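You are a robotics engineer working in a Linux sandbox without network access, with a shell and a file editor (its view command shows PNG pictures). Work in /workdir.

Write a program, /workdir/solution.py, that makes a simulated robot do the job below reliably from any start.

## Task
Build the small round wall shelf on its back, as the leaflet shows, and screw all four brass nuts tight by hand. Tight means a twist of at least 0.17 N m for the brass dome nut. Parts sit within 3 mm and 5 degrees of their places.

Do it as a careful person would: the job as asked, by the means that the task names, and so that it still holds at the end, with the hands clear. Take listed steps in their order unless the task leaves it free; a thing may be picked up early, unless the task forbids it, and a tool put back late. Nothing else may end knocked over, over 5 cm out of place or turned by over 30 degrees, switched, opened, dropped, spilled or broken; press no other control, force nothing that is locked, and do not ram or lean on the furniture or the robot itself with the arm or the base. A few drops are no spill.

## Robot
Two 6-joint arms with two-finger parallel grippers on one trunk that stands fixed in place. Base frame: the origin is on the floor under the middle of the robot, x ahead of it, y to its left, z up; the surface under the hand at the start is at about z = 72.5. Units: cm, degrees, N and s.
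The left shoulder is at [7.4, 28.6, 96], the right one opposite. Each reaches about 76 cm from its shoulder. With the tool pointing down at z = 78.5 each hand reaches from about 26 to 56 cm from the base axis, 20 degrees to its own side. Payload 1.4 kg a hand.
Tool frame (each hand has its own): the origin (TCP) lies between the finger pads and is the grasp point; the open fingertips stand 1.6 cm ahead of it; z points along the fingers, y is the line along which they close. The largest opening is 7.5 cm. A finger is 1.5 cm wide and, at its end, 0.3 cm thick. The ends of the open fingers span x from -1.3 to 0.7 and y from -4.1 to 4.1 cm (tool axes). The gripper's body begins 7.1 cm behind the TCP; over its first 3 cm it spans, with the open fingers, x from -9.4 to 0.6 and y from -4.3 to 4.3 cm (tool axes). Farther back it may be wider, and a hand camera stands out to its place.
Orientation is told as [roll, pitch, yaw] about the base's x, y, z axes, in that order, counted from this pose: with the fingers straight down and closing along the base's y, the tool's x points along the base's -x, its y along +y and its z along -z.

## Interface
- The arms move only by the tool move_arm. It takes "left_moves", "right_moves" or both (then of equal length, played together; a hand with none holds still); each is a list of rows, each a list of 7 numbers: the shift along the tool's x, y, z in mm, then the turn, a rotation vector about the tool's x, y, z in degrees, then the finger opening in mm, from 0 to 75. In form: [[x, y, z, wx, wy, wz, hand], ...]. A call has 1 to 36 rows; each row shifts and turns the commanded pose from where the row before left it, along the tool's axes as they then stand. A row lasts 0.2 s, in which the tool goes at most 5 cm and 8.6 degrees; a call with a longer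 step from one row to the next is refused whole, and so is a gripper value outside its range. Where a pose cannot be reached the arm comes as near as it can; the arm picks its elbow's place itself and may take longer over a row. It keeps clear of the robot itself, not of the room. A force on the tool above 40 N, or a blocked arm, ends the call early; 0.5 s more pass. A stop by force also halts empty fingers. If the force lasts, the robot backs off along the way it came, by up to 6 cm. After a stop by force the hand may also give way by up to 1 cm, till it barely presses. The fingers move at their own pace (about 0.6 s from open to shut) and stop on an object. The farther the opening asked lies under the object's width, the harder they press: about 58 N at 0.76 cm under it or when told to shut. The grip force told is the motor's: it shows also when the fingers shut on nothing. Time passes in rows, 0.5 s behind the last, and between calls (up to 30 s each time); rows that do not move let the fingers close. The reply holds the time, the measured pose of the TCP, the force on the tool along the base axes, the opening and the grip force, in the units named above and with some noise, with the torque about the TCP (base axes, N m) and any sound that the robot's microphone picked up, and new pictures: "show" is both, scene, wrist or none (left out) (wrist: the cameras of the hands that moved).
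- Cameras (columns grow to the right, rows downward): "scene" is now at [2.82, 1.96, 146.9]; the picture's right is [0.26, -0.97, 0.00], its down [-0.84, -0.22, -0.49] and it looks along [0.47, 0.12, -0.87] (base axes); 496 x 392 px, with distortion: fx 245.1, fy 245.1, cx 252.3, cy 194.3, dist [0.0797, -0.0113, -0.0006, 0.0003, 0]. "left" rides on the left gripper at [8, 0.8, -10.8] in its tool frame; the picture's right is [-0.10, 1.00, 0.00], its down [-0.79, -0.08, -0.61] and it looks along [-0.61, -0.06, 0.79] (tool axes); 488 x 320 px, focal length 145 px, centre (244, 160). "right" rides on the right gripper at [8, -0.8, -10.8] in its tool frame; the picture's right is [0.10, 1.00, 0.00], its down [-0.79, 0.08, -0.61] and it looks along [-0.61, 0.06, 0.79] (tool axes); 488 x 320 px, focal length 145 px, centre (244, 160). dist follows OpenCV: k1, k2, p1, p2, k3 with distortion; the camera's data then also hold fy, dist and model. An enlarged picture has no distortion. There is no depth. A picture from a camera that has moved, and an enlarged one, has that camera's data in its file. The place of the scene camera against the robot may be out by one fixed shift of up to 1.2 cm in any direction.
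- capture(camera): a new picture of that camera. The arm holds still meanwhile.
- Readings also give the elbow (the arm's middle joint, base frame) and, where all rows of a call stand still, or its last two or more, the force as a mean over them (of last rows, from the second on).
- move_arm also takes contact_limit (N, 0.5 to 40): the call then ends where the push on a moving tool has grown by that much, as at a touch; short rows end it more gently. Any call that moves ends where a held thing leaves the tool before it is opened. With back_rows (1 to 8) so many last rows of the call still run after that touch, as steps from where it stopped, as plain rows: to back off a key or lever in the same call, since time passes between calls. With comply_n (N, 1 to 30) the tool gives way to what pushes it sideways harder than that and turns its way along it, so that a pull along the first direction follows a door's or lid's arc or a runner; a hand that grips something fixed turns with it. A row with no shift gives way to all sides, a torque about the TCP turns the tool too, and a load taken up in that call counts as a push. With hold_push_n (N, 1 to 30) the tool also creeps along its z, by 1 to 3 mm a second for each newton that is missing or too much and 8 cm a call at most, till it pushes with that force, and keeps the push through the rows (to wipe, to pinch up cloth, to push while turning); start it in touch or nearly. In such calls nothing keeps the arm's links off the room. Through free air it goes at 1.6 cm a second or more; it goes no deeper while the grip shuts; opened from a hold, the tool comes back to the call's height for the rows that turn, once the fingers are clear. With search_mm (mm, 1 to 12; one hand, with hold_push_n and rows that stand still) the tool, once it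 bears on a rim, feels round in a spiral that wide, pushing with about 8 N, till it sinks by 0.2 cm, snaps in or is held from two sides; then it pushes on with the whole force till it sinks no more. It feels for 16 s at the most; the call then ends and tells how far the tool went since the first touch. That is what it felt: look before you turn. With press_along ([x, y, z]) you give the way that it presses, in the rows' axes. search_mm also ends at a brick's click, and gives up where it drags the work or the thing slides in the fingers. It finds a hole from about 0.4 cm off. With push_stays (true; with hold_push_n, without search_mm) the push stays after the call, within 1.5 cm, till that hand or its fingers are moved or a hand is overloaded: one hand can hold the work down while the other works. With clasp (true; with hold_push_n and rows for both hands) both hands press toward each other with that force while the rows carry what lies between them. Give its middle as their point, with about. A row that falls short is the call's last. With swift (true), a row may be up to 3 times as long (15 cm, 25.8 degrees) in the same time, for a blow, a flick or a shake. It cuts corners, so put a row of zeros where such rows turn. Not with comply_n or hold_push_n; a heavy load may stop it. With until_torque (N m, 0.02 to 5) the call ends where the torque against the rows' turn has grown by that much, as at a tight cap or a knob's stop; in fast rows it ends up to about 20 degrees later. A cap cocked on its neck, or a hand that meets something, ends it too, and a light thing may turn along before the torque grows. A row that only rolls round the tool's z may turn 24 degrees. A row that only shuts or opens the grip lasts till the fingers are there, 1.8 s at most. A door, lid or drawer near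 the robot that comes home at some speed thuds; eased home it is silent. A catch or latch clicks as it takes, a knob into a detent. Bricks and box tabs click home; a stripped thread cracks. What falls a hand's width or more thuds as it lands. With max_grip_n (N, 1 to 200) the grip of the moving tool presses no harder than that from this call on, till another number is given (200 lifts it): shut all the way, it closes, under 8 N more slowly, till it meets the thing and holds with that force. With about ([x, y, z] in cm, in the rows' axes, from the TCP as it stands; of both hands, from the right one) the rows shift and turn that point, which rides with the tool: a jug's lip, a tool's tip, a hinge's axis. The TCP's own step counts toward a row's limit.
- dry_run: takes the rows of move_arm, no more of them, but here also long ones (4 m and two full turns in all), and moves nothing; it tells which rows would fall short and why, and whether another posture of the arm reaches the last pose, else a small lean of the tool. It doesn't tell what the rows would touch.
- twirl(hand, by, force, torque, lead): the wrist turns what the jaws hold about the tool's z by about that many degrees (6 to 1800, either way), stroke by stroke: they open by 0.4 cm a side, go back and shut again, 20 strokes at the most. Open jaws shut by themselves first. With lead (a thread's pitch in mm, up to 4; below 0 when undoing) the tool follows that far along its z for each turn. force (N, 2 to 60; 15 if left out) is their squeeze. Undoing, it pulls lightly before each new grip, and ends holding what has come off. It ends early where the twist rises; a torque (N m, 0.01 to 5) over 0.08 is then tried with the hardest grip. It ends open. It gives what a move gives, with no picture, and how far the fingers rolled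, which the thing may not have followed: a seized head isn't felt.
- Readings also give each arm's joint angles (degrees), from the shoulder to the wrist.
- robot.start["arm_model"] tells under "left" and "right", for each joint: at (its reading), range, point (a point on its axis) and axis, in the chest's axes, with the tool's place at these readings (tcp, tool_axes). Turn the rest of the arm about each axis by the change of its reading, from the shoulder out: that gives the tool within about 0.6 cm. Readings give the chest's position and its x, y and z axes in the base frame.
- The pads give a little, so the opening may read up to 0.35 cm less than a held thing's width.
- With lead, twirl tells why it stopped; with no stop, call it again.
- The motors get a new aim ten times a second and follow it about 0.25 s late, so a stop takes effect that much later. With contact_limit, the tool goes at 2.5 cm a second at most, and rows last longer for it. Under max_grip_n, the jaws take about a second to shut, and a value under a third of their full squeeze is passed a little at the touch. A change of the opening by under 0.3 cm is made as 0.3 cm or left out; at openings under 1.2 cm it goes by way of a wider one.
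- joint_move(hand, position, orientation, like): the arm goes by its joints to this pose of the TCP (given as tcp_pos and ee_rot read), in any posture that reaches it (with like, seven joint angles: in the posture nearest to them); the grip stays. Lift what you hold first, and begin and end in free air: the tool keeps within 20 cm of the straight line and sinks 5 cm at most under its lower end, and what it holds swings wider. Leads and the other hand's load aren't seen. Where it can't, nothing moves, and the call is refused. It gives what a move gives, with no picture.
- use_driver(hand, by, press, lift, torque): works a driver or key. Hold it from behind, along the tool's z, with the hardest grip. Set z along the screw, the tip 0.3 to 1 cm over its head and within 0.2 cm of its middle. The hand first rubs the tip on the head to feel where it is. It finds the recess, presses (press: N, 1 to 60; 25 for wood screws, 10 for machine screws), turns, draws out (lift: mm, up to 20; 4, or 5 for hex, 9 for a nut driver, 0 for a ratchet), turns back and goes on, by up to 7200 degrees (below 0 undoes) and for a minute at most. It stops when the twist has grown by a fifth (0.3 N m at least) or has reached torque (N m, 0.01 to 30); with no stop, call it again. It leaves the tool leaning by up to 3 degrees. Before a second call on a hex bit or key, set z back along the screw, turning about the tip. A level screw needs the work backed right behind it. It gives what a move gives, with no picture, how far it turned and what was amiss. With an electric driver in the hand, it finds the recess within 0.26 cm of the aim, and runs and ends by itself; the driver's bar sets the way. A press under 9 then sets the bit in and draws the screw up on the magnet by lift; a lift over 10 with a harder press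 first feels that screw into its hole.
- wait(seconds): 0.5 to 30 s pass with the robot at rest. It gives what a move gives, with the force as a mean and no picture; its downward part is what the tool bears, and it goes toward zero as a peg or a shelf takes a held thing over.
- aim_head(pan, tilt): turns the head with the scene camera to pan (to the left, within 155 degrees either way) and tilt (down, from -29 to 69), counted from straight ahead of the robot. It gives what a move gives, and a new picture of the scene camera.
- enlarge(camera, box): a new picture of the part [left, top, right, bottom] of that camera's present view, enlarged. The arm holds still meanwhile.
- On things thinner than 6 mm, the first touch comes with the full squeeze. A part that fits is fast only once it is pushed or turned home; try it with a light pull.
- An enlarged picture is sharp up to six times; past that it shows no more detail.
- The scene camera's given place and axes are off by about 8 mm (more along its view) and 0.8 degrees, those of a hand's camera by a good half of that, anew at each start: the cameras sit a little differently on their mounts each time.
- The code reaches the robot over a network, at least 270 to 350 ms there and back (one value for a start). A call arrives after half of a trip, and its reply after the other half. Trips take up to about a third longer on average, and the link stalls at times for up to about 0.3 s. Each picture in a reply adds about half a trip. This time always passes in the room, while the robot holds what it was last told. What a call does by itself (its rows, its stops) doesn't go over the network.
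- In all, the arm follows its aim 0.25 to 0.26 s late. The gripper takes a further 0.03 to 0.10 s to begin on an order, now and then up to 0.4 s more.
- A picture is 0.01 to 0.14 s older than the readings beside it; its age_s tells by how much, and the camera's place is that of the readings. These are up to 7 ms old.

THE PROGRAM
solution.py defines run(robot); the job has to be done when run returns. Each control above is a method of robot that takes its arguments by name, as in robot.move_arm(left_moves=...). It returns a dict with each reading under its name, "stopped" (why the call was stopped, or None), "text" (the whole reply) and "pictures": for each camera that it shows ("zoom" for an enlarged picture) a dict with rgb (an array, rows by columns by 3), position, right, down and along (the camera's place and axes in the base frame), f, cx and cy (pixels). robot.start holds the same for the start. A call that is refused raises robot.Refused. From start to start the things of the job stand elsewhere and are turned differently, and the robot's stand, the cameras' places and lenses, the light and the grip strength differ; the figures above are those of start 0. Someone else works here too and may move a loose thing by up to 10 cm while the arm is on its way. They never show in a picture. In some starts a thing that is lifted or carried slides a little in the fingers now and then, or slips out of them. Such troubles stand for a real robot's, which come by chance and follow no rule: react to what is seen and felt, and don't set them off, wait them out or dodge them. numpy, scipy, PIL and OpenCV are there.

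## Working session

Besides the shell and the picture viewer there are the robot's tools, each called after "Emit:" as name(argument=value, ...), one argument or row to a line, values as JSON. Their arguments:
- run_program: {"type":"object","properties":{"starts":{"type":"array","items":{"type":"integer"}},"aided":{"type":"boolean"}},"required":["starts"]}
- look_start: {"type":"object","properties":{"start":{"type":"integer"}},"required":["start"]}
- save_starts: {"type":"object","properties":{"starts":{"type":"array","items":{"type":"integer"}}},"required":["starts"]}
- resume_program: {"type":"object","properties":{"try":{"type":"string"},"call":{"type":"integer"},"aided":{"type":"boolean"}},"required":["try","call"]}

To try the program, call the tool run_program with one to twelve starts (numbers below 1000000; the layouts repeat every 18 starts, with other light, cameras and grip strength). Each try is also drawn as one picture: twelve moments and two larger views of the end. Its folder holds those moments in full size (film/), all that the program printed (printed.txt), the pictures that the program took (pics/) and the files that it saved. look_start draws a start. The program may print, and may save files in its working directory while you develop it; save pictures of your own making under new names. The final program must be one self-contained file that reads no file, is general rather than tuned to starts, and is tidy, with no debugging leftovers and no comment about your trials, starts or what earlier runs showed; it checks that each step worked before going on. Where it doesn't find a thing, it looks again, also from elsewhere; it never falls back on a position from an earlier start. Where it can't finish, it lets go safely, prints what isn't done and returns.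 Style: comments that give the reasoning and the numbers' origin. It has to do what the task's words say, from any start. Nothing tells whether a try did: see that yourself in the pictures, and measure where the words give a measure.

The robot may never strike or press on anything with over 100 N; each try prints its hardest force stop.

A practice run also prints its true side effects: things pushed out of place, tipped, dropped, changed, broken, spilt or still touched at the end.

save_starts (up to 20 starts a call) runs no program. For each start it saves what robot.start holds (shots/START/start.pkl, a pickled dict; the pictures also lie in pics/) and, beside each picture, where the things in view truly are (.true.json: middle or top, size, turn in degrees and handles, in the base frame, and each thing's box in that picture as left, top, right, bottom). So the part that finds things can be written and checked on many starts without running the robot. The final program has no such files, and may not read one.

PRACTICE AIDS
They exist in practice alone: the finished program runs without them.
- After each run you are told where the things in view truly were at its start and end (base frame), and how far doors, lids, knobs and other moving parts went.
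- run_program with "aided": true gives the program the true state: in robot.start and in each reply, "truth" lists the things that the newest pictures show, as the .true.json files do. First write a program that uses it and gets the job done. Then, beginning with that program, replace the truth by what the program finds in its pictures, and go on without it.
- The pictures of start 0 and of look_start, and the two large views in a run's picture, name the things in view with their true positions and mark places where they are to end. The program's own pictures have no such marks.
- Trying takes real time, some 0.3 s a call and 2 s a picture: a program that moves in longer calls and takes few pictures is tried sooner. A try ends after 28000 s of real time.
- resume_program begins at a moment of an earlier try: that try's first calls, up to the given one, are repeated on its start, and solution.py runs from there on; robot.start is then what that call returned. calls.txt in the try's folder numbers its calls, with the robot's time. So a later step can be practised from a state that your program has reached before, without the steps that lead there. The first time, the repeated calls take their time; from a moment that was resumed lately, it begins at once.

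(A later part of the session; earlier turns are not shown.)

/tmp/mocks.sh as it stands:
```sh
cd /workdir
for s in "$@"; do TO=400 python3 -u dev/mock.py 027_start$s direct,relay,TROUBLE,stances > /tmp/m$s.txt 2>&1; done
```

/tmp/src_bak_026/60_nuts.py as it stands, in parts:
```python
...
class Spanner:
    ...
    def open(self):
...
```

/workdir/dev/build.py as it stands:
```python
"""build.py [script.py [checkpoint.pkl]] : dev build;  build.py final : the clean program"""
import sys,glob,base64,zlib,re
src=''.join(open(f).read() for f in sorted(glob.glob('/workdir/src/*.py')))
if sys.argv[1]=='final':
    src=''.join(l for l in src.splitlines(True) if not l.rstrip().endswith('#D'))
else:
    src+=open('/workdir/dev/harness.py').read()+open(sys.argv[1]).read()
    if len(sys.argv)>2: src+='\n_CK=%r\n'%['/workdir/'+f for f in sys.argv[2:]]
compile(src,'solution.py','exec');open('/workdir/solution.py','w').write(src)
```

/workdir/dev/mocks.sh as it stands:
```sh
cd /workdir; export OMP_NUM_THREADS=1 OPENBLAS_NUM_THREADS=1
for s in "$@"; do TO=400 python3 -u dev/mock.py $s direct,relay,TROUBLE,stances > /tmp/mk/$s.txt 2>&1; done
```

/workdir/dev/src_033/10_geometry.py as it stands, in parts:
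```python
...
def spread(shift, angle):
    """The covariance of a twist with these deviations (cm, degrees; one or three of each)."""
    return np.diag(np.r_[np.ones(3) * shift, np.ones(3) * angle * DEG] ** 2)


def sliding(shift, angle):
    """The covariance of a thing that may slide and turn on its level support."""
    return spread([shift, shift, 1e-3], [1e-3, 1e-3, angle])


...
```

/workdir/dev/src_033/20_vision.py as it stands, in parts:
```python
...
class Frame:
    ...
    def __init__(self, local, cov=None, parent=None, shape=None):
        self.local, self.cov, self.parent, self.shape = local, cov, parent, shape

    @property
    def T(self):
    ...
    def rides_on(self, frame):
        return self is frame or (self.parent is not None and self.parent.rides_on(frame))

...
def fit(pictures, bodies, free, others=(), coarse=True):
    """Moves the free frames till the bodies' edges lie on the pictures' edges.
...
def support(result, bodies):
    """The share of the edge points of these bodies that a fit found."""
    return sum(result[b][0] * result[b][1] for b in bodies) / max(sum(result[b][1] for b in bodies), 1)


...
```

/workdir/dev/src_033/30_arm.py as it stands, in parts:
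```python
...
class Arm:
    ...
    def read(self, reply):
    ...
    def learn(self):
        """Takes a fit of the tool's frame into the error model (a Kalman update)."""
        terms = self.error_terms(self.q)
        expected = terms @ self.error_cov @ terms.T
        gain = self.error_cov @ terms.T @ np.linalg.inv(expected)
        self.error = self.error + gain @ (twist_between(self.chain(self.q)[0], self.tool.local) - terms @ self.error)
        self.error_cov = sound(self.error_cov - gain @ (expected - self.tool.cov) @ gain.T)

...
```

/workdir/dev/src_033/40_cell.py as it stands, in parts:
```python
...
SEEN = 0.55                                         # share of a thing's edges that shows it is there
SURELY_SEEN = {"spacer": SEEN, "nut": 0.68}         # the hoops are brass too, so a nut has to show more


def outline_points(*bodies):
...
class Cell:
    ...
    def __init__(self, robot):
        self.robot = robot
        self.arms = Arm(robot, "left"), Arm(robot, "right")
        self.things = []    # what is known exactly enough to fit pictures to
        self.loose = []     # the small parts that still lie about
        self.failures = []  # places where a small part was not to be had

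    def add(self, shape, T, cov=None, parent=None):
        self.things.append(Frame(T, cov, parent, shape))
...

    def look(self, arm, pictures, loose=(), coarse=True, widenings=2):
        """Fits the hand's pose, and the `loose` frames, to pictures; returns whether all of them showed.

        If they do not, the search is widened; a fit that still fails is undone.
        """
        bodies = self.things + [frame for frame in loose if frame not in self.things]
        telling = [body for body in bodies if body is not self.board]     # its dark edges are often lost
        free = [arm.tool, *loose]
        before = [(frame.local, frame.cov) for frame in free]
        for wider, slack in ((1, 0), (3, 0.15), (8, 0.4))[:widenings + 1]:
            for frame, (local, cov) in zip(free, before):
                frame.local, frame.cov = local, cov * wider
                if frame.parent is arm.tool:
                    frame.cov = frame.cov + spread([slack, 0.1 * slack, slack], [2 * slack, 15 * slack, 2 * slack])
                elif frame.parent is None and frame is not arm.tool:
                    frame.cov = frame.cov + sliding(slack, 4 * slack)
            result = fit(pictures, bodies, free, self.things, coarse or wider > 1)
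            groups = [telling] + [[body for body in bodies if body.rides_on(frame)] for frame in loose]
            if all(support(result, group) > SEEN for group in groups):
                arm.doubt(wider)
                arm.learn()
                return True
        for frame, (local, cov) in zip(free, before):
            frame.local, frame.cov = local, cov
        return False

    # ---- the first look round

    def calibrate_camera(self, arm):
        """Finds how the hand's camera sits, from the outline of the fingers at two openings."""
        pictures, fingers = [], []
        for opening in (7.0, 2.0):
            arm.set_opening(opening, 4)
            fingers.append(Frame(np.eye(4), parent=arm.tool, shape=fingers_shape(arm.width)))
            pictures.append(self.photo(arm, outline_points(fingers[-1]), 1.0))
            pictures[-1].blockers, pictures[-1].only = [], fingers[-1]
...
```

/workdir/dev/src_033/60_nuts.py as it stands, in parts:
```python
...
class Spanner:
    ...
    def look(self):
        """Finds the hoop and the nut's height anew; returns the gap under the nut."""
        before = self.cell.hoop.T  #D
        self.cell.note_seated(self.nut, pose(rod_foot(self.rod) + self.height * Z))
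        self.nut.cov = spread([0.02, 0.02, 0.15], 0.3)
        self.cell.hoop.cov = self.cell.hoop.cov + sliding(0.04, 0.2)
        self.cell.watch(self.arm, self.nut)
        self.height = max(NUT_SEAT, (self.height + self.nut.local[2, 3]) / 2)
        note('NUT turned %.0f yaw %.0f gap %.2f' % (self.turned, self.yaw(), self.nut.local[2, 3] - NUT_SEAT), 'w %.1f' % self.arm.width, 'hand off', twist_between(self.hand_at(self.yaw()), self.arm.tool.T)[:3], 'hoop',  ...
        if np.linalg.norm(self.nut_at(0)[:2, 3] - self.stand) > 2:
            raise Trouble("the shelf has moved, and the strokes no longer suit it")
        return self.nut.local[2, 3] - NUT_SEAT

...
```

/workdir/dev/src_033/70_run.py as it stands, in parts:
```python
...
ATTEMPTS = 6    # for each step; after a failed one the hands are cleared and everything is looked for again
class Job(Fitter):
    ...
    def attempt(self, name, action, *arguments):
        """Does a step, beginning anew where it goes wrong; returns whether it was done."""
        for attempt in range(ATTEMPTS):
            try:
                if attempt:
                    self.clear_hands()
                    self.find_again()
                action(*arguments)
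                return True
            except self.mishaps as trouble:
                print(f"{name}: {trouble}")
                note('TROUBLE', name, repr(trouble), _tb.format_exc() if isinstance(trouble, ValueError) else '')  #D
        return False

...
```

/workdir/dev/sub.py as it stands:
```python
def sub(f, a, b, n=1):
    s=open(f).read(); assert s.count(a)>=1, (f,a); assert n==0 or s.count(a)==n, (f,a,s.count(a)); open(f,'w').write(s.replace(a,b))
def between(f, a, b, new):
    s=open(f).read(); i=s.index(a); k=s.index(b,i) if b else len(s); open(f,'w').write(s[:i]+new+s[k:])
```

```bash
cd /workdir; cat > /tmp/e1.py <<'E'
exec(open('/workdir/dev/ed.py').read())
sub('40_cell', '''SURELY_SEEN = {"spacer": SEEN, "nut": 0.68}         # the hoops are brass too, so a nut has to show more
''', '''SURELY_SEEN = {"spacer": SEEN, "nut": 0.68}         # the hoops are brass too, so a nut has to show more
PLAINLY_SEEN = 0.82                                 # of a plank, more than its long edges alone make up
''')
sub('40_cell', '''        self.failures = []  # places where a small part was not to be had
''', '''        self.failures = []  # places where a small part was not to be had
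        self.enough = SEEN  # the share of edges that a look asks for
''')
between('40_cell', '    def look(self, arm, pictures', '    # ---- the first look round', '''    def look(self, arm, pictures, loose=(), coarse=True, widenings=2):
        """Fits the hand's pose, and the `loose` frames, to pictures; returns whether all of them showed.

        If they do not, the search is widened; a fit that still fails is undone. A plank that has slid
        lengthwise in the fingers still lies on its long edges, so it is sought on till it shows plainly.
        """
        bodies = self.things + [frame for frame in loose if frame not in self.things]
        telling = [body for body in bodies if body is not self.board]     # its dark edges are often lost
        free = [arm.tool, *loose]
        before = [(frame.local, frame.cov) for frame in free]
        merit, doubt, kept = 0, 1, before
        for wider, slack in ((1, 0), (3, 0.15), (8, 0.4))[:widenings + 1]:
            for frame, (local, cov) in zip(free, before):
                frame.local, frame.cov = local, cov * wider
                if frame.parent is arm.tool:
                    frame.cov = frame.cov + spread([slack, 0.1 * slack, slack], [2 * slack, 15 * slack, 2 * slack])
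                elif frame.parent is None and frame is not arm.tool:
                    frame.cov = frame.cov + sliding(slack, 4 * slack)
            result = fit(pictures, bodies, free, self.things, coarse or wider > 1)
            shown = support(result, telling) > self.enough and all(
                support(result, [body for body in bodies if body.rides_on(frame)]) > self.enough - frame.faintness
                for frame in loose)
            share = result[arm.held][0] if arm.held in loose and arm.held in self.planks else 1
            if shown and share > merit + 0.08:      # a smaller gain may be chance
                merit, doubt, kept = share, wider, [(frame.local, frame.cov) for frame in free]
            if merit > PLAINLY_SEEN:
                break
        for frame, (local, cov) in zip(free, kept):
            frame.local, frame.cov = local, cov
        if merit:
            arm.doubt(doubt)
            arm.learn()
        return merit > 0

''')
sub('20_vision', '''        self.local, self.cov, self.parent, self.shape = local, cov, parent, shape
''', '''        self.local, self.cov, self.parent, self.shape = local, cov, parent, shape
        self.faintness = 0      # the share of its edges that it may lack beyond what is usual
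''')
sub('60_nuts', '''        self.nut.cov = spread([0.02, 0.02, 0.15], 0.3)
''', '''        self.nut.cov = spread([0.02, 0.02, 0.15], 0.3)
        self.nut.faintness = 0.2    # close over the hoop it is brass on brass; the grip's width will confirm it
''')
sub('70_run', '''        for attempt in range(ATTEMPTS):
            try:
''', '''        for attempt in range(ATTEMPTS):
            self.enough = SEEN - 0.03 * attempt     # glare that hid some edges will hide them again
            try:
''')
E
python3 /tmp/e1.py; sed -n 45,85p src/40_cell.py; cat src/30_arm.py
```

```text
        else:
            blockers += [arm.plate(arm.q), *(placed(solid, arm.tool.T) for solid in gripper_solids(arm.width))]
        return Picture(data, camera, blockers)

    def look(self, arm, pictures, loose=(), coarse=True, widenings=2):
        """Fits the hand's pose, and the `loose` frames, to pictures; returns whether all of them showed.

        If they do not, the search is widened; a fit that still fails is undone. A plank that has slid
        lengthwise in the fingers still lies on its long edges, so it is sought on till it shows plainly.
        """
        bodies = self.things + [frame for frame in loose if frame not in self.things]
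        telling = [body for body in bodies if body is not self.board]     # its dark edges are often lost
        free = [arm.tool, *loose]
        before = [(frame.local, frame.cov) for frame in free]
        merit, doubt, kept = 0, 1, before
        for wider, slack in ((1, 0), (3, 0.15), (8, 0.4))[:widenings + 1]:
            for frame, (local, cov) in zip(free, before):
                frame.local, frame.cov = local, cov * wider
                if frame.parent is arm.tool:
                    frame.cov = frame.cov + spread([slack, 0.1 * slack, slack], [2 * slack, 15 * slack, 2 * slack])
                elif frame.parent is None and frame is not arm.tool:
                    frame.cov = frame.cov + sliding(slack, 4 * slack)
            result = fit(pictures, bodies, free, self.things, coarse or wider > 1)
            shown = support(result, telling) > self.enough and all(
                support(result, [body for body in bodies if body.rides_on(frame)]) > self.enough - frame.faintness
                for frame in loose)
            share = result[arm.held][0] if arm.held in loose and arm.held in self.planks else 1
            if shown and share > merit + 0.08:      # a smaller gain may be chance
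                merit, doubt, kept = share, wider, [(frame.local, frame.cov) for frame in free]
            if merit > PLAINLY_SEEN:
                break
        for frame, (local, cov) in zip(free, kept):
            frame.local, frame.cov = local, cov
        if merit:
            arm.doubt(doubt)
            arm.learn()
        return merit > 0

    # ---- the first look round

    def calibrate_camera(self, arm):


# ---------------------------------------------------------------- the arms
# Each joint is a spring between its command and its reading, with dry friction. All
# figures are per joint, shoulder to wrist, from watching the joints follow commands.

STIFFNESS = np.array([80, 80, 80, 5.2, 5.2, 5.2]) * DEG     # N m a degree
DEAD_BAND = np.array([0.4, 1.5, 0.95, 0.75, 0.65, 0.68])    # degrees that a moving joint trails
PULSE_FLOOR = np.array([0.9, 2.9, 1.85, 1.25, 1.1, 1.2])    # a one-row pulse under this moves nothing
PULSE_GAIN = np.array([0.4, 0.9, 0.9, 0.4, 0.4, 0.4])       # degrees moved for each degree beyond it
ELBOW_STRAIGHT = 13.8
# The robot's guard against meeting itself keeps a hand's camera 7 cm from the arm's middle line,
# and takes the gripper for a quarter wider than it is. Commands lead the joints, so more room is left.
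GUARD_RADIUS, GUARD_WIDTH, GUARD_ROOM = 7.6, np.array([1, 1.26, 1]), 0.7
WRIST, WRIST_REACH = np.array([-4.4, 0, -20]), 59   # the wrist in the tool's frame, and a bound on its reach
SHOULDER, ELBOW, NOD = np.eye(6)[1:4]   # a degree of the joints that lower the arm, fold it and tip the hand
PAD_GIVE = 0.4                      # the opening reads up to 0.35 cm less than the width held
ROW_SHIFT, ROW_TURN = 4.8, 8.3      # just under the limits for a row
# A seven-pointed star for the wrist: 3 degrees push about 1 N sideways, too little to shift the work.
WIGGLE = [3 * np.array([0, 0, 0, np.cos(a), np.sin(a), np.sin(3 * a) / 2]) for a in np.arange(7) * 6 * np.pi / 7]


def joint_turns(axes, degrees):
    return Rotation.from_rotvec(axes * (degrees * DEG)[:, None]).as_matrix()


class Arm:
    """One arm: its kinematics, what the pictures taught about its errors, and its moves."""

    JOINTS = [0, 1, 3, 4, 5, 6]     # the readings list a seventh joint, which is locked

    def __init__(self, robot, side):
        self.robot, self.side = robot, side
        start = robot.start
        model, chest = start["arm_model"][side], np.array(start["chest position"])
        self.at, self.limits = np.array(model["at"])[self.JOINTS], np.array(model["range"])[self.JOINTS]
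        self.pivots = np.array(model["point"])[self.JOINTS] + chest
        self.axes = unit(np.array(model["axis"])[self.JOINTS])
        self.home = pose(model["tcp"] + chest, Rotation.from_matrix(np.transpose(model["tool_axes"])).as_matrix())
        self.opening, self.held, self.held_width, self.taken_from = 7.5, None, 0.0, None
        self.load = None                                # (weight in N, its middle in the tool's frame)
        self.bias = np.zeros(6)                         # the middle of each dead band, as found
        self.band, self.floor = DEAD_BAND.copy(), PULSE_FLOOR.copy()
        self.q = self.command = self.at
        self.adrift = True                              # whether `command` may differ from the robot's
        self.stopped = ""                               # why the last call was stopped
        count = self.error_terms(self.at).shape[1]
        self.error, self.error_cov = np.zeros(count), np.eye(count)
        self.tool = Frame(self.home)
        self.read(start)
        self.view = start["pictures"][side]
        mount = inverse(self.read_pose(start)) @ camera_pose(self.view)
        self.camera = Frame(mount, spread(0.45, 0.6), self.tool)
        self.guarded = gripper_points(5.0, mount) * GUARD_WIDTH

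    # ---- kinematics

    def chain(self, q):
        """The tool's pose at these joint readings, with a point on each joint's axis and the axis."""
        R, shift, points, axes = np.eye(3), np.zeros(3), [], []
        for point, axis, step in zip(self.pivots, self.axes, joint_turns(self.axes, q - self.at)):
            points.append(R @ point + shift)
            axes.append(R @ axis)
            R, shift = R @ step, shift + R @ (point - step @ point)
        return pose(shift, R) @ self.home, np.array(points), np.array(axes)

    def jacobian(self, q, at=None):
        """The twist at a point (the TCP if none is given) for a degree of each joint."""
        T, points, axes = self.chain(q)
        return np.r_[np.cross(axes, (T[:3, 3] if at is None else at) - points).T, axes.T] * DEG

    def load_torque(self, q):
        if self.load is None:
            return np.zeros(6)
        weight, middle = self.load
        return self.jacobian(q, apply(self.chain(q)[0], middle))[2] / DEG / 100 * weight

    def error_terms(self, q):
        """The ways in which the true tool may differ from the read one, each scaled to its usual size."""
        T, points, axes = self.chain(q)
        J, R = self.jacobian(q), T[:3, :3]
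        # Masses (kg) of elbow, wrist and hand, and how many joints carry each.
        masses = ((points[2], 1.0, 2), (points[3], 1.0, 3), (apply(T, [-4, 0, -10]), 0.8, 6))
        torque = self.load_torque(q) + sum(
            0.1 * mass * np.cross(axes, at - points)[:, 2] * (np.arange(6) < joints) for at, mass, joints in masses)
        base = np.block([[np.eye(3), np.cross(np.eye(3), T[:3, 3] - points[0]).T * DEG], [0 * R, np.eye(3) * DEG]])
        return np.hstack([
            J * 0.12,                                               # what holds only near this posture
            J * 1.5,                                                # zero errors
            J * torque * [0, 0.15, 0.3, 0.8, 0.8, 0.5],             # sag
            J * np.sin(q * DEG) * 0.8, J * np.cos(q * DEG) * 0.8,   # errors that vary round the turn
            np.block([[R * 0.25, 0 * R], [0 * R, R * 0.6 * DEG]]),  # the gripper's seat
            base * [0.9, 0.9, 0.5, 0.6, 0.6, 0.8]])                 # the arm's stand, as the head sees it

    def predict(self, q):
        """Where the tool truly is at these readings, as far as is known."""
        return twisted(self.chain(q)[0], self.error_terms(q) @ self.error)

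    def may_reach(self, T):
        return np.linalg.norm(apply(T, WRIST) - self.pivots[1]) < WRIST_REACH

    def guard_room(self, q):
        """How far the guard is from stopping the hand at the plate, or its camera at the upper arm or its post."""
        T, points, _ = self.chain(q)
        to_camera = apply(T, self.camera.local[:3, 3]) - points[1]
        to_arm = min(np.linalg.norm(to_camera - link * np.clip(to_camera @ link / (link @ link), 0, 1))
                     for link in (points[2] - points[1], -7 * Z))
        return min(to_arm - GUARD_RADIUS, clearance(apply(T, self.guarded), [PLATE]))

    def plate(self, q):
        """Where the plate is among the things that the pictures place, going by the arm's error in a posture."""
        return placed(PLATE, pose(self.error_terms(q)[:3] @ self.error))

    def unfolded(self, q, room):
        """A posture with the elbow opened as far as it takes to leave the guard so much room."""
        while q[2] > 90 and self.guard_room(q) < room:
            q = q - ELBOW
        return q

    def solve(self, T, seed=None):
        """The readings that put the tool at T, or None if it cannot get there with some room to spare."""
        if not self.may_reach(T):
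            return None
        if seed is None:
            to_goal = apply(T, WRIST) - self.pivots[0]
            seed = np.array([np.arctan2(to_goal[1], to_goal[0]) / DEG * self.axes[0, 2], 30, 75, 55, 90, 0])
        low, high = self.limits[:, 0] + 3, self.limits[:, 1] - 3
        low[2] = ELBOW_STRAIGHT + 12
        q, scale = np.clip(seed, low, high), np.array([1, 1, 1, 20, 20, 20])
        for count in range(21):
            if count % 4 == 0:
                offset = self.error_terms(q) @ self.error
            miss = twist_between(twisted(self.chain(q)[0], offset), T) * scale
            if np.linalg.norm(miss) < 0.01 and count % 4 == 0:
                return q if self.guard_room(q) > GUARD_ROOM else None
            J = self.jacobian(q) * scale[:, None]
            step = np.linalg.solve(J.T @ J + 2e-5 * np.eye(6), J.T @ miss)
            q = np.clip(q + step / max(1, abs(step).max() / 20), low, high)
        return None

    # ---- readings

    def read_pose(self, reply):
        R = Rotation.from_euler("xyz", reply[self.side + "_ee_rot"], degrees=True).as_matrix()
        return pose(reply[self.side + "_tcp_pos"], R @ FINGERS_DOWN)

    def read(self, reply):
        # The angles come in tenths of a degree; the pose, in tenths of a millimetre, sharpens them.
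        q = np.array(reply[self.side + "_joint angles"])[self.JOINTS]
        scale = 1 / np.array([0.012, 0.012, 0.012, 0.04 * DEG, 0.04 * DEG, 0.04 * DEG])
        miss = twist_between(self.chain(q)[0], self.read_pose(reply))
        q = q + np.linalg.lstsq(np.r_[self.jacobian(q) * scale[:, None], np.eye(6) / 0.04],
                                np.r_[miss * scale, np.zeros(6)], rcond=None)[0]
        # What was learnt about this one posture fades as the joints move on.
        moved = np.linalg.norm(q - self.q)
        keep = np.ones(len(self.error))
        keep[:6] = np.exp(-moved / 30 - 0.04 * min(moved / 0.1, 1))
        self.error = self.error * keep
        self.error_cov = self.error_cov * np.outer(keep, keep) + np.diag(1 - keep ** 2)
        self.q, self.width = q, reply[self.side + "_width"]
        self.moment = np.array(reply[self.side + "_moment"])  #D
        self.update_tool()

    def update_tool(self):
        terms = self.error_terms(self.q)
        self.tool.local = self.predict(self.q)
        self.tool.cov = terms @ self.error_cov @ terms.T

    def doubt(self, factor):
        self.error_cov = self.error_cov * factor

    def learn(self):
        """Takes a fit of the tool's frame into the error model (a Kalman update)."""
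        terms = self.error_terms(self.q)
        expected = terms @ self.error_cov @ terms.T
        gain = self.error_cov @ terms.T @ np.linalg.inv(expected)
        self.error = self.error + gain @ (twist_between(self.chain(self.q)[0], self.tool.local) - terms @ self.error)
        self.error_cov = sound(self.error_cov - gain @ (expected - self.tool.cov) @ gain.T)

    def bearing(self, point):
        """The direction from the shoulder to a point, in degrees, and how far it is on the level."""
        x, y, _ = point - self.pivots[0]
        return np.arctan2(y, x) / DEG, np.hypot(x, y)

    def strain(self, poses):
        """A cost for working at these poses, from how near the joints come to their ends."""
        q, cost = None, 0
        for T in poses:
            q = self.solve(T, q)
            if q is None:
                return np.inf
            room = np.minimum(q - self.limits[:, 0], self.limits[:, 1] - q)
            cost = max(cost, max(0, 55 - q[2], q[2] - 140) + 2 * (14 - room).clip(0).sum())
        return cost

    def solids(self):
        """The arm's links and gripper, a little oversize."""
        _, points, _ = self.chain(self.q)
        joints = [*points[1:4], apply(self.tool.T, [-4.4, 0, -12])]
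        solids = [placed(solid, self.tool.T) for solid in gripper_solids(self.width)]
        for a, b in zip(joints, joints[1:]):
            along = unit(b - a)
            across = unit(np.cross(along, [0.1, 1, 0.1]))
            box = box_solid([-5, -5, -5], [5, 5, np.linalg.norm(b - a) + 3])
            solids.append(placed(box, pose(a, np.transpose([np.cross(across, along), across, along]))))
        return solids

    def points(self, width=None):
        """Points over the hand and what it holds, in the tool's frame."""
        points = gripper_points(self.width if width is None else width, self.camera.local)
        if self.held is not None:
            points = np.r_[points, apply(self.held.local, self.held.shape.edges[::9, 0])]
        return points

    # ---- moves

    def resting(self, q):
        """The command under which the joints rest at q in the middle of their dead bands."""
        return q + self.bias + self.load_torque(q) / STIFFNESS

    def play(self, commands, **options):
        """Sends joint commands as rows, one each or more for a long step; returns whether all of them ran."""
        rows, T, stride = [], self.chain(self.command)[0], 3 if options.get("swift") else 1
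        for command in commands:
            command = np.clip(command, self.limits[:, 0] + 0.3, self.limits[:, 1] - 0.3)
            step = twist_between(T, self.chain(command)[0])
            length = max(np.linalg.norm(step[:3]) / ROW_SHIFT, np.linalg.norm(step[3:]) / DEG / ROW_TURN)
            count = 1 + int(1.02 * length / stride)
            for between in np.linspace(self.command, command, count + 1)[1:]:
                following = self.chain(between)[0]
                local = inverse(T) @ following
                rows.append(np.r_[local[:3, 3] * 10, turn_vector(local[:3, :3]) / DEG, self.opening * 10].tolist())
                T = following
            self.command = command
        for first in range(0, len(rows), 36):
            reply = self.robot.move_arm(**{self.side + "_moves": rows[first:first + 36]}, **options)
            self.read(reply)
            self.stopped = reply["stopped"] or ""
            done = not self.stopped and "out of reach" not in reply["text"]
            if not done:
                note('STOPPED', reply["stopped"], [l for l in reply["text"].splitlines() if 'reach' in l], self.q)  #D
                # The robot now commands about the pose that it reads.
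                self.command, self.adrift = self.q, True
            if self.held is not None and self.width < self.held_width / 2:
                self.held.attach(None, spread(0.1, 1))
                self.load = self.held = None
                raise Dropped("a part slipped out of the fingers")
            if not done:
                return False
        return True

    def jump(self, q):
        """Goes to a posture through free air. The goal is absolute, so the command is known afterwards."""
        T = self.chain(q)[0]
        angles = Rotation.from_matrix(T[:3, :3] @ FINGERS_DOWN).as_euler("xyz", degrees=True)
        reply = self.robot.joint_move(hand=self.side, position=T[:3, 3].tolist(), orientation=angles.tolist(),
                                      like=np.insert(q, 2, 0).tolist())
        self.command, self.bias, self.adrift = q, np.zeros(6), False
        self.read(reply)

    def follow(self, path, free=True, push=0.0, wiggle=False, **options):
        """Runs through postures, one a row, leading each joint by its friction, and comes to rest.

        In `free` air, whatever a joint falls short by is taken into its bias.
        On the way the big joints `push` down with so many newtons. A `wiggle` goes on a while at the end.
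        """
        path = np.array([self.q, *path])
        ahead = path[np.minimum(np.arange(1, len(path)) + 1, len(path) - 1)] - path[:-1]
        way = np.where(abs(ahead) > 0.01, np.sign(ahead), 0) * (np.ptp(path, axis=0) > 0.15)
        lead = -push * self.jacobian(self.q)[2] / DEG / 100 / STIFFNESS * [1, 1, 1, 0, 0, 0]
        commands = [self.resting(q) + self.band * w + lead for q, w in zip(path[1:], way)]
        if wiggle:
            commands = [command + WIGGLE[row // 2 % 7]
                        for row, command in enumerate(commands + commands[-1:] * 14)] + commands[-1:]
        done = self.play(commands + commands[-1:] * 3 + [self.resting(path[-1])], **options)
        dlog(self, path, way[-1], commands[-1], free)  #D
        if done and free:
            short = np.clip(path[-1] - self.q, -1.5, 1.5)
            self.bias += 0.55 * short
            self.band = np.clip(self.band + 0.12 * short * way[-1], 0.6 * DEAD_BAND, 1.8 * DEAD_BAND)
        return done

    def ramp(self, start, end, speed=3.0):
        """Postures from one to another, about `speed` cm or twice as many degrees a row, easing in at the end."""
        step = twist_between(self.chain(start)[0], self.chain(end)[0])
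        length = max(np.linalg.norm(step[:3]), np.linalg.norm(step[3:]) / DEG / 2, abs(end - start).max() / 2)
        count = int(length / speed) + 2
        shares = np.r_[np.arange(1, count - 1), count - 1.3, count - 1] / (count - 1)
        return [start + share * (end - start) for share in shares]

    def line(self, T, speed=1.5, start=None):
        """Postures along a straight line of the tool to T, as far as it is in reach."""
        start = q = self.q if start is None else start
        begin, path = self.predict(q), []
        step = twist_between(begin, T)
        count = 1 + int(max(np.linalg.norm(step[:3]), np.linalg.norm(step[3:]) / DEG / 2) / speed)
        for k in range(1, count + 1):
            q = self.solve(twisted(begin, step * k / count), q)
            if q is None:
                break
            path.append(q)
        return path or [start]

    def lowest(self, q):
        """The height of the lowest point of the hand and what it holds, in a posture."""
        return apply(self.predict(q), self.points())[:, 2].min()

    def rise(self, q, height, speed=2.0):
        """Postures that take the hand straight up till all of it is above a height; out of reach, on an arc."""
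        lack = height - self.lowest(q)
        path = [q] + (self.line(shifted(self.predict(q), lack * Z), speed, q) if lack > 0.3 else [])
        while self.lowest(path[-1]) < height - 0.4 and len(path) < 25:
            path.append(self.unfolded(path[-1] - 2 * SHOULDER, GUARD_ROOM))
        return path

    def pulse(self, step):
        """Moves joints by fractions of a degree: a command held would stick, then slip too far."""
        before, way = self.q, np.sign(step) * (abs(step) > 0.035)
        kick = way * (self.floor + abs(step) / PULSE_GAIN)
        self.play([self.resting(before), self.resting(before) + kick, self.resting(before + step * abs(way))])
        moved = (self.q - before) * way
        lack = np.where(moved > 0.05, (abs(step) - moved) / PULSE_GAIN, 0.25 + abs(step)).clip(-1, 1)
        self.bias += 0.45 * lack * way
        self.floor = np.clip(self.floor + 0.2 * lack * abs(way), 0.6 * PULSE_FLOOR, 1.8 * PULSE_FLOOR)

    def miss(self, T, at, gap=None):
        """The twist that a point of the tool lacks to be at T, and how the joints change it.

        With a `gap`, the tool is to stand that far above T, on the arc along which the
        shoulder alone will lower it.
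        """
        here = apply(self.tool.T, at)
        miss, J = np.r_[apply(T, at) - here, twist_between(self.tool.T, T)[3:]], self.jacobian(self.q, here)
        if gap is not None:
            along_arc = np.eye(6) - np.outer(J[:, 1] / J[2, 1] * [1, 1, 0, 1, 1, 1], np.eye(6)[2])
            miss, J = along_arc @ miss + gap * np.eye(6)[2], along_arc @ J
        return miss, J

    def settle(self, T, tolerance, at=np.zeros(3), gap=None, tries=7):
        """Steers by the readings till the tool is at T within a tolerance (three shifts, three turns).

        The wrist moves finely and the big joints in jumps, so as few of those as will do are used.
        """
        scale = 1 / (np.array(tolerance) * [1, 1, 1, DEG, DEG, DEG])
        for attempt in range(tries + 1):
            miss, J = self.miss(T, at, gap)
            miss, J = miss * scale, J * scale[:, None]
            note('   settle', miss / scale / [1, 1, 1, DEG, DEG, DEG])  #D
            if abs(miss).max() < 1 or attempt == tries:
                return abs(miss).max()
            for joints in ([3, 4, 5], [2, 3, 4, 5], [0, 2, 3, 4, 5], range(6)):
                step, part = np.zeros(6), J[:, joints]
                step[joints] = np.linalg.solve(part.T @ part + 0.02 * np.eye(len(joints)), part.T @ miss)
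                if abs(miss - J @ step).max() < 0.75:
                    break
            before = self.q  #D
            if abs(step).max() > 1.3:
                self.follow(self.ramp(self.q, self.q + step / max(1, abs(step).max() / 12)))
            else:
                self.pulse(step)
            note('      step', step, 'got', self.q - before)  #D

    def grip(self, part, width, weight, middle):
        """Shuts the fingers on a part that is so wide; returns whether they found it."""
        self.set_opening(0, 5)
        note('width', self.width)  #D
        if abs(self.width - width) > PAD_GIVE:
            return False
        self.taken_from = part.T, self.q
        part.attach(self.tool, spread([0.15, 0.15, 0.15], [1, 1, 1]))
        self.held, self.held_width, self.load = part, self.width, (weight, apply(part.local, middle))
        return True

    def let_go(self, opening):
        """Takes the strain off the joints, so that the hand does not spring away, and opens."""
        if self.held is not None:
            self.held.attach(None, spread(0.1, 1))
        self.load = self.held = None
        if abs(self.command - self.resting(self.q)).max() > 0.8:
            self.play([self.resting(self.q)] * 2)
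        self.set_opening(opening)

    def lift(self, height, speed=1.5):
        self.follow(self.rise(self.q, self.lowest(self.q) + height, speed))

    def set_opening(self, opening, rows=2):
        self.opening = opening
        self.play([self.command] * rows)
```

```bash
cd /workdir; mkdir -p /tmp/mk; (sh dev/mocks.sh 5 1 &  sh dev/mocks.sh 0 11 & wait); for s in 5 1 0 11; do echo "== $s"; grep -c TROUBLE /tmp/mk/$s.txt; tail -3 /tmp/mk/$s.txt | cut -c1-200; done
```

```text
== 5
0
   stances right (0, -1) {15: (21, 35, 120), 20: (14, 35, 150), 25: (17, 35, 150), 30: (19, 35, 150), 35: (22, 35, 150), 40: (24, 35, 150)}
the last check of the nuts 54s
LEFT [] least camera room 1.6796513345959774 ('left', array([69.43, 65.96, 61.36, 24.43, 90.4 ,  0.01]), array([ 22.42, -11.45,  79.21]))
== 1
0
   stances right (0, -1) {30: (29, 25, 90), 35: (32, 25, 90), 40: (28, 25, 120)}
the last check of the nuts 68s
LEFT [] least camera room 3.514695125386595 ('right', array([-10.8 ,  24.09, 137.11,   4.79,  91.18,   0.05]), array([ 23.03, -34.1 ,  82.96]))
== 0
0
   stances right (0, -1) {25: (26, 32, 90), 30: (23, 32, 120), 35: (26, 32, 120), 40: (28, 32, 120)}
the last check of the nuts 55s
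LEFT [] least camera room 2.20833207056177 ('right', array([ 39.46,  24.53, 139.48,  -7.84,  91.2 ,   0.05]), array([ 21.72, -18.32,  80.99]))
== 11
0
   stances right (0, -1) {0: (22, 27, 180), 5: (20, 27, 180), 10: (17, 27, 180), 15: (14, 27, 180), 20: (12, 27, 180), 25: (14, 27, 180), 30: (17, 27, 180), 35: (20, 27, 180), 40: (22, 27, 180)}
the last check of the nuts 124s
LEFT [] least camera room 0.8332460669221042 ('right', array([ -8.41,  30.44, 136.31,  35.31,  89.9 ,  -0.  ]), array([ 16.18, -32.21,  88.6 ]))
```

```bash
cd /workdir; cat src/10_geometry.py
```

```text
"""Builds the small round wall shelf: two planks, four spacers, the front hoop, four nuts.

The holes are only 1.5 mm wider than the rods, while the arms are soft and their
readings are out by millimetres and degrees. So every fit is steered by sight:
edge models of the parts are fitted to enlarged pictures, which gives the parts'
places and the hands' true poses, and the joints are then nudged into line.

Units are cm and degrees. Poses are 4 x 4 matrices in the base frame. A twist is a
shift (cm) and a turn (radians) about a pose's own origin, along the base's axes.
"""
import itertools

import cv2
import numpy as np
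from scipy.spatial.transform import Rotation

X, Y, Z = np.eye(3)
DEG = np.pi / 180


class Trouble(Exception):
    """A step that cannot be finished."""


class Dropped(Trouble):
    """What a hand held has left it."""


def best_first(options, surcharge):
    """Yields (cost, option) pairs, cheapest first, working out the slow `surcharge` only as needed.

    An infinite surcharge rules an option out.
    """
    ready = []
    for cost, option in sorted(options, key=lambda pair: pair[0]):
        while ready and ready[0][0] <= cost:
            yield ready.pop(0)
        extra = surcharge(option)
        if extra < np.inf:
            ready = sorted([*ready, (cost + extra, option)], key=lambda pair: pair[0])
    yield from ready


def cheapest(options, surcharge):
    return next(best_first(options, surcharge), (np.inf, None))


# ---------------------------------------------------------------- poses

def unit(v):
    return v / np.maximum(np.linalg.norm(v, axis=-1, keepdims=True), 1e-9)


def turn(vector):
    """The rotation matrix of a rotation vector in radians."""
    return cv2.Rodrigues(np.asarray(vector, float))[0]


def turn_vector(R):
    return Rotation.from_matrix(R).as_rotvec()


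def pose(position=(0, 0, 0), R=np.eye(3)):
    T = np.eye(4)
    T[:3, :3], T[:3, 3] = R, position
    return T


def inverse(T):
    return pose(-T[:3, :3].T @ T[:3, 3], T[:3, :3].T)


def apply(T, points):
    return np.asarray(points, float) @ T[:3, :3].T + T[:3, 3]


def twisted(T, twist):
    return pose(T[:3, 3] + twist[:3], turn(twist[3:]) @ T[:3, :3])


def twist_between(start, end):
    return np.r_[end[:3, 3] - start[:3, 3], turn_vector(end[:3, :3] @ start[:3, :3].T)]


def shifted(T, shift):
    return pose(T[:3, 3] + shift, T[:3, :3])


def heading(T):
    """The direction of a pose's x axis seen from above, in degrees."""
    return np.arctan2(T[1, 0], T[0, 0]) / DEG


def wrapped(degrees):
    return (degrees + 180) % 360 - 180


def upright(position, yaw=0.0):
    return pose(position, turn(Z * yaw * DEG))


def spread(shift, angle):
    """The covariance of a twist with these deviations (cm, degrees; one or three of each)."""
    return np.diag(np.r_[np.ones(3) * shift, np.ones(3) * angle * DEG] ** 2)


def sliding(shift, angle):
    """The covariance of a thing that may slide and turn on its level support."""
    return spread([shift, shift, 1e-3], [1e-3, 1e-3, angle])


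FINGERS_DOWN = np.diag([-1.0, 1.0, -1.0])


def hand_axes(yaw, lean):
    """Tool axes with the fingers leaning `lean` degrees from straight down toward `yaw`.

    The lean is about the closing line, so the pads stay upright and so does what they hold.
    """
    return turn(Z * yaw * DEG) @ turn(-Y * lean * DEG) @ FINGERS_DOWN


# ---------------------------------------------------------------- the parts' shapes
# Sizes as measured in pictures from many sides. A part's origin is the middle of its underside.

RING_OUTER, RING_INNER, HOOP_THICK = 15.44, 14.59, 0.82
BAR_X, BAR_HALF = (5.0, -7.0), 0.76             # the long bar and the short bar
ROD_Y, ROD_RADIUS, ROD_TOP = (11.2, 9.4), 0.29, 13.6
HOLE_RADIUS = 0.375
PLANK_HALF, PLANK_THICK, PLANK_HIGH = (13.1, 11.9), 1.39, 10.0
SPACER_RADIUS, SPACER_HIGH, SPACER_BORE = 0.805, 1.0, 0.355
NUT_RADIUS, NUT_SIDE, NUT_HIGH = 1.24, 1.24, 1.7
BOARD_HALF, BOARD_THICK = (17.0, 47.0), 0.9
BOARD_OFFSET = 4.0                              # from the back hoop's middle to the board's, toward the front hoop
FRONT_HOOP_REST = 1.77                          # height of the blocks under the front hoop
# The blocks on the board, as (x, y, half length, half width, height): they hold the planks and bear the front hoop.
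BLOCKS = ([(x, y + gap, 1.2, 0.5, 2.18) for x in (-6, 6) for y in (-25, -31.5) for gap in (-1.3, 1.3)]
          + [(x, y, 1.15, 1.15, FRONT_HOOP_REST) for x in BAR_X for y in (24, 36)])
# Edges are rounded, so parts touch up to 1 mm outside their outlines. These are the heights, as
# pictures give them, at which a part rests on its seat and at which it meets a rod's tip.
PLANK_SEAT, SPACER_SEAT, FRONT_SEAT, NUT_SEAT = np.cumsum([0.97, PLANK_HIGH, SPACER_HIGH, HOOP_THICK])
ROD_TIP = ROD_TOP + 0.1
PLANK_WEIGHT, HOOP_WEIGHT = (1.7, 1.55), 1.7    # N, from how far the wrist sags under each
TABLE_Z = 72.5                                  # from the robot's description
RODS = [(bar, side) for bar in (0, 1) for side in (-1, 1)]


def rod_foot(rod):
    bar, side = rod
    return np.array([BAR_X[bar], side * ROD_Y[bar], 0.0])


SAMPLE = 0.2    # spacing of the points along a modelled edge


def straight_edge(a, b, face_1, face_2, trim=0.12):
    """Edge points as rows of (point, tangent, one face's normal, the other's).

    A normal's length is its face's width: a face too thin to resolve blurs the edge.
    """
    a, b = np.asarray(a, float), np.asarray(b, float)
    length = np.linalg.norm(b - a)
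    along = np.linspace(trim, length - trim, max(2, int(length / SAMPLE)))
    points = a + along[:, None] * unit(b - a)
    return np.stack(np.broadcast_arrays(points, unit(b - a), face_1, face_2), 1)


def round_edge(centre, radius, face_1, face_2):
    """A level circular edge; each face's normal is given as (outward, upward)."""
    count = max(28, int(2 * np.pi * radius / SAMPLE))
    angle = (np.arange(count) + 0.5) * 2 * np.pi / count
    out = np.stack([np.cos(angle), np.sin(angle), 0 * angle], 1)
    return np.stack([centre + radius * out, np.cross(Z, out),
                     face_1[0] * out + face_1[1] * Z, face_2[0] * out + face_2[1] * Z], 1)


def box_edges(low, high):
    size, edges = np.subtract(high, low), []
    for k in range(3):
        i, j = (k + 1) % 3, (k + 2) % 3
        for side_i in (0, 1):
            for side_j in (0, 1):
                a = low + np.eye(3)[i] * size[i] * side_i + np.eye(3)[j] * size[j] * side_j
                edges.append(straight_edge(a, a + np.eye(3)[k] * size[k],
                                           np.eye(3)[i] * (2 * side_i - 1) * size[j],
                                           np.eye(3)[j] * (2 * side_j - 1) * size[i]))
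    return edges


def box_solid(low, high, inset=0.03):
    """A convex solid as planes (A, b) with A p <= b inside; the inset spares its own edges."""
    return np.r_[np.eye(3), -np.eye(3)], np.r_[high, np.negative(low)] - inset


def post_solid(foot, radius, height):
    angle = np.arange(12) * np.pi / 6
    A = np.r_[np.stack([np.cos(angle), np.sin(angle), 0 * angle], 1), [Z, -Z]]
    return A, A @ foot + np.r_[np.full(12, 0.93 * radius), height - 0.03, -0.03]


def placed(solid, T):
    A = solid[0] @ T[:3, :3].T
    return A, solid[1] + A @ T[:3, 3]


class Shape:
    """Fixed edges, the solids that hide things, upright cylinders (foot, radius, height) and the holes' mouths."""

    def __init__(self, edges, solids=(), posts=(), holes=((0, 0, 0),), ring=False):
        self.edges, self.solids, self.posts, self.holes, self.ring = np.concatenate(edges), solids, posts, holes, ring

    def edges_from(self, eye):
        """All edges as seen from a point: a cylinder's outline moves with the eye."""
        edges = [self.edges]
        for foot, radius, height in self.posts:
            to_eye = (eye - foot) * [1, 1, 0]
            near = min(radius / max(np.linalg.norm(to_eye), 1e-3), 1.0)
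            to_eye = unit(to_eye)
            for side in (-1, 1):
                a = foot + radius * (near * to_eye + side * np.sqrt(1 - near ** 2) * np.cross(Z, to_eye))
                edges.append(straight_edge(a, a + height * Z, 4 * radius * to_eye, -to_eye))
        return np.concatenate(edges)


def hoop_shape(holes):
    wide, edges, solids = RING_OUTER - RING_INNER, [], []
    for z, up in ((HOOP_THICK, wide), (0, -wide)):
        edges.append(round_edge(z * Z, RING_OUTER, (0, up), (HOOP_THICK, 0)))
        inner = round_edge(z * Z, RING_INNER, (0, up), (-HOOP_THICK, 0))
        edges.append(inner[np.abs(inner[:, 0, :1] - BAR_X).min(1) > BAR_HALF + 0.2])
    for x in BAR_X:
        half = np.sqrt(RING_INNER ** 2 - (abs(x) + BAR_HALF) ** 2)
        low, high = np.array([x - BAR_HALF, -half, 0]), np.array([x + BAR_HALF, half, HOOP_THICK])
        edges += box_edges(low, high)[4:8]      # the four that run along the bar
        solids.append(box_solid(low, high))
    if holes:
        edges += [round_edge(rod_foot(rod) + HOOP_THICK * Z, HOLE_RADIUS, (0, 1), (0, 1)) for rod in RODS]
    return Shape(edges, solids, holes=[rod_foot(rod) for rod in RODS], ring=True)


def rod_shape(rod):
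    foot = rod_foot(rod) + HOOP_THICK * Z
    height = ROD_TOP - HOOP_THICK
    return Shape([round_edge(foot + (height - 0.06) * Z, ROD_RADIUS - 0.03, (0, 1), (0, 1))],
                 [post_solid(foot, ROD_RADIUS, height - 0.06)], [(foot, ROD_RADIUS, height)])


def plank_shape(bar):
    """The plank runs along its own y, as it does on the hoop."""
    high = np.array([PLANK_THICK / 2, PLANK_HALF[bar], PLANK_HIGH])
    low = high * [-1, -1, 0]
    holes = [side * ROD_Y[bar] * Y for side in (-1, 1)]
    rims = [round_edge(hole + PLANK_HIGH * Z, HOLE_RADIUS, (0, 1), (0, 1)) for hole in holes]
    return Shape(box_edges(low, high) + rims, [box_solid(low, high)], holes=holes)


def spacer_shape():
    wall, foot, edges = SPACER_RADIUS - SPACER_BORE, np.zeros(3), []
    for centre, up in ((SPACER_HIGH * Z, 1), (foot, -1)):
        edges += [round_edge(centre, SPACER_RADIUS, (0, up * wall), (SPACER_HIGH, 0)),
                  round_edge(centre, SPACER_BORE, (0, up), (0, up))]
    return Shape(edges, [post_solid(foot, SPACER_RADIUS, SPACER_HIGH)], [(foot, SPACER_RADIUS, SPACER_HIGH)])


def nut_shape():
    """The nut's twelve flats are taken as round; its dome only hides things."""
    foot = np.zeros(3)
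    return Shape([round_edge(NUT_SIDE * Z, NUT_RADIUS, (0.3, 0.95), (NUT_SIDE, 0)),
                  round_edge(foot, NUT_RADIUS, (0, -1), (NUT_SIDE, 0))],
                 [post_solid(foot, NUT_RADIUS, NUT_SIDE), post_solid(foot, 0.8, NUT_HIGH - 0.08)],
                 [(foot, NUT_RADIUS, NUT_SIDE)])


# The small parts: shape, radius and height of the side that the fingers hold.
SMALL = {"spacer": (spacer_shape(), SPACER_RADIUS, SPACER_HIGH), "nut": (nut_shape(), NUT_RADIUS, NUT_SIDE)}


def blocks_shape():
    corners = [(np.array([x - dx, y - dy, 0]), np.array([x + dx, y + dy, height])) for x, y, dx, dy, height in BLOCKS]
    return Shape([edge for box in corners for edge in box_edges(*box)], [box_solid(*box) for box in corners])


def board_shape():
    """The job board; its origin is the middle of its top face."""
    high = np.r_[BOARD_HALF, 0.0]
    return Shape(box_edges(-high - BOARD_THICK * Z, high), [box_solid(-high - BOARD_THICK * Z, high)])


# A finger's outline as its hand camera sees it: (tool x, distance out from the pad, tool z).
FINGER = np.array([[0.6, 0, 1.65], [-0.44, 0, 1.68], [-1.68, 0, 0.4], [-3.7, 0.08, -2.8],
                   [0.6, 0.3, 1.57], [0.58, 0.78, -1.04], [0.56, 2.16, -4.3]])
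FINGER_LINES = ((0, 1), (1, 2), (2, 3), (4, 5), (5, 6), (0, 4))
FINGERTIP = 1.65    # how far the fingers reach past the TCP


def fingers_shape(width):
    corners = [(FINGER + Y * width / 2) * [1, side, 1] for side in (-1, 1)]
    toward_camera = np.array([3.0, 0, -4.0])
    return Shape([straight_edge(c[a], c[b], toward_camera, toward_camera, 0.08)
                  for c in corners for a, b in FINGER_LINES])


def gripper_solids(width):
    """The fingers, the gripper's body and its motor, a little oversize, in the tool's frame."""
    solids = [box_solid([-9.6, -6.6, -11.5], [0.9, 6.6, -6.0]), box_solid([-8, -3.6, -22], [-0.8, 3.6, -11])]
    for side in (-1, 1):
        for z_low, z_high, thick, flare in ((-1.0, 1.85, 0.95, 0.18), (-7.0, -1.0, 0.95, 0.43)):
            A = np.array([X, Z, -Z, -side * Y, [0, side, flare], [-1, 0, 0.62]])
            solids.append((A, np.array([0.72, z_high, -z_low, 0.06 - width / 2,
                                        width / 2 + thick - flare, 2.05])))
    return solids


TIP_POINTS = 16     # so many of the gripper's points belong to the fingers' ends, and come first


def gripper_points(width, camera):
    """Points over the outside of the fingers, the gripper and its camera, in the tool's frame."""
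    tip = [[0.6, 0.3, 1.65], [-0.45, 0.3, 1.65], [0.6, 0, 1.65], [-0.45, 0, 1.65], [0.6, 0.55, 0.3],
           [-1.7, 0.55, 0.4], [0.6, 0.8, -1], [-2.6, 0.8, -1]]
    root = [[0.6, 1.5, -2.7], [-3.7, 1.5, -2.8], [0.6, 2.2, -4.3], [-3, 2.2, -4.3], [-6, 2.2, -4.3],
            [0.6, 2.2, -6], [-4, 2.2, -6], [-8.5, 2.2, -6]]
    fingers = [(np.array(part) + Y * width / 2) * [1, side, 1] for part in (tip, root) for side in (-1, 1)]
    body = [[x, y, z] for x in (-9.4, -7, -4.4, -2, 0.6) for y in np.linspace(-5, 5, 9) for z in (-7.1, -9, -11)]
    motor = [[-4.4 + 3.6 * np.cos(a), 3.6 * np.sin(a), z] for a in np.arange(8) * np.pi / 4 for z in (-14, -19, -24)]
    cube = [apply(camera, [x, y, z]) for x in (-1.4, 0, 1.4) for y in (-1.4, 0, 1.4) for z in (-2.6, -1.2, 0.2)]
    bracket = np.linspace([0, 0, -16], apply(camera, -1.2 * Z), 5)
    return np.concatenate([*fingers, body, motor, cube, bracket])


def clearance(points, solids):
    """How far the nearest of the points is from the nearest of the solids (never overrated)."""
    return min((points @ A.T - b).max(1).min() for A, b in solids)


# The plate that carries both arms, from the head camera's view of it and from where dry runs fall short.
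PLATE = box_solid([-20, -43.5, 79.5], [16.4, 43.5, 86])
```

```bash
cd /workdir; python3 dev/build.py final; wc -l solution.py; awk 'length>120' solution.py | wc -l; grep -n -E "#D|note\(|checkpoint|dlog|truth|open\(|pickle|_tb" solution.py; grep -n -i -E "trial|start [0-9]|run [0-9]|earlier run" solution.py; cp solution.py dev/final_034.py; cp -r src dev/src_034; find runs/02* runs/031* -name 'fit*.pkl' -o -name 'pic*.pkl' 2>/dev/null | xargs rm -f; df -h /workdir | tail -1
```

```text
2401 solution.py
0
/dev/vda        252G   23G   59G  29% /
```

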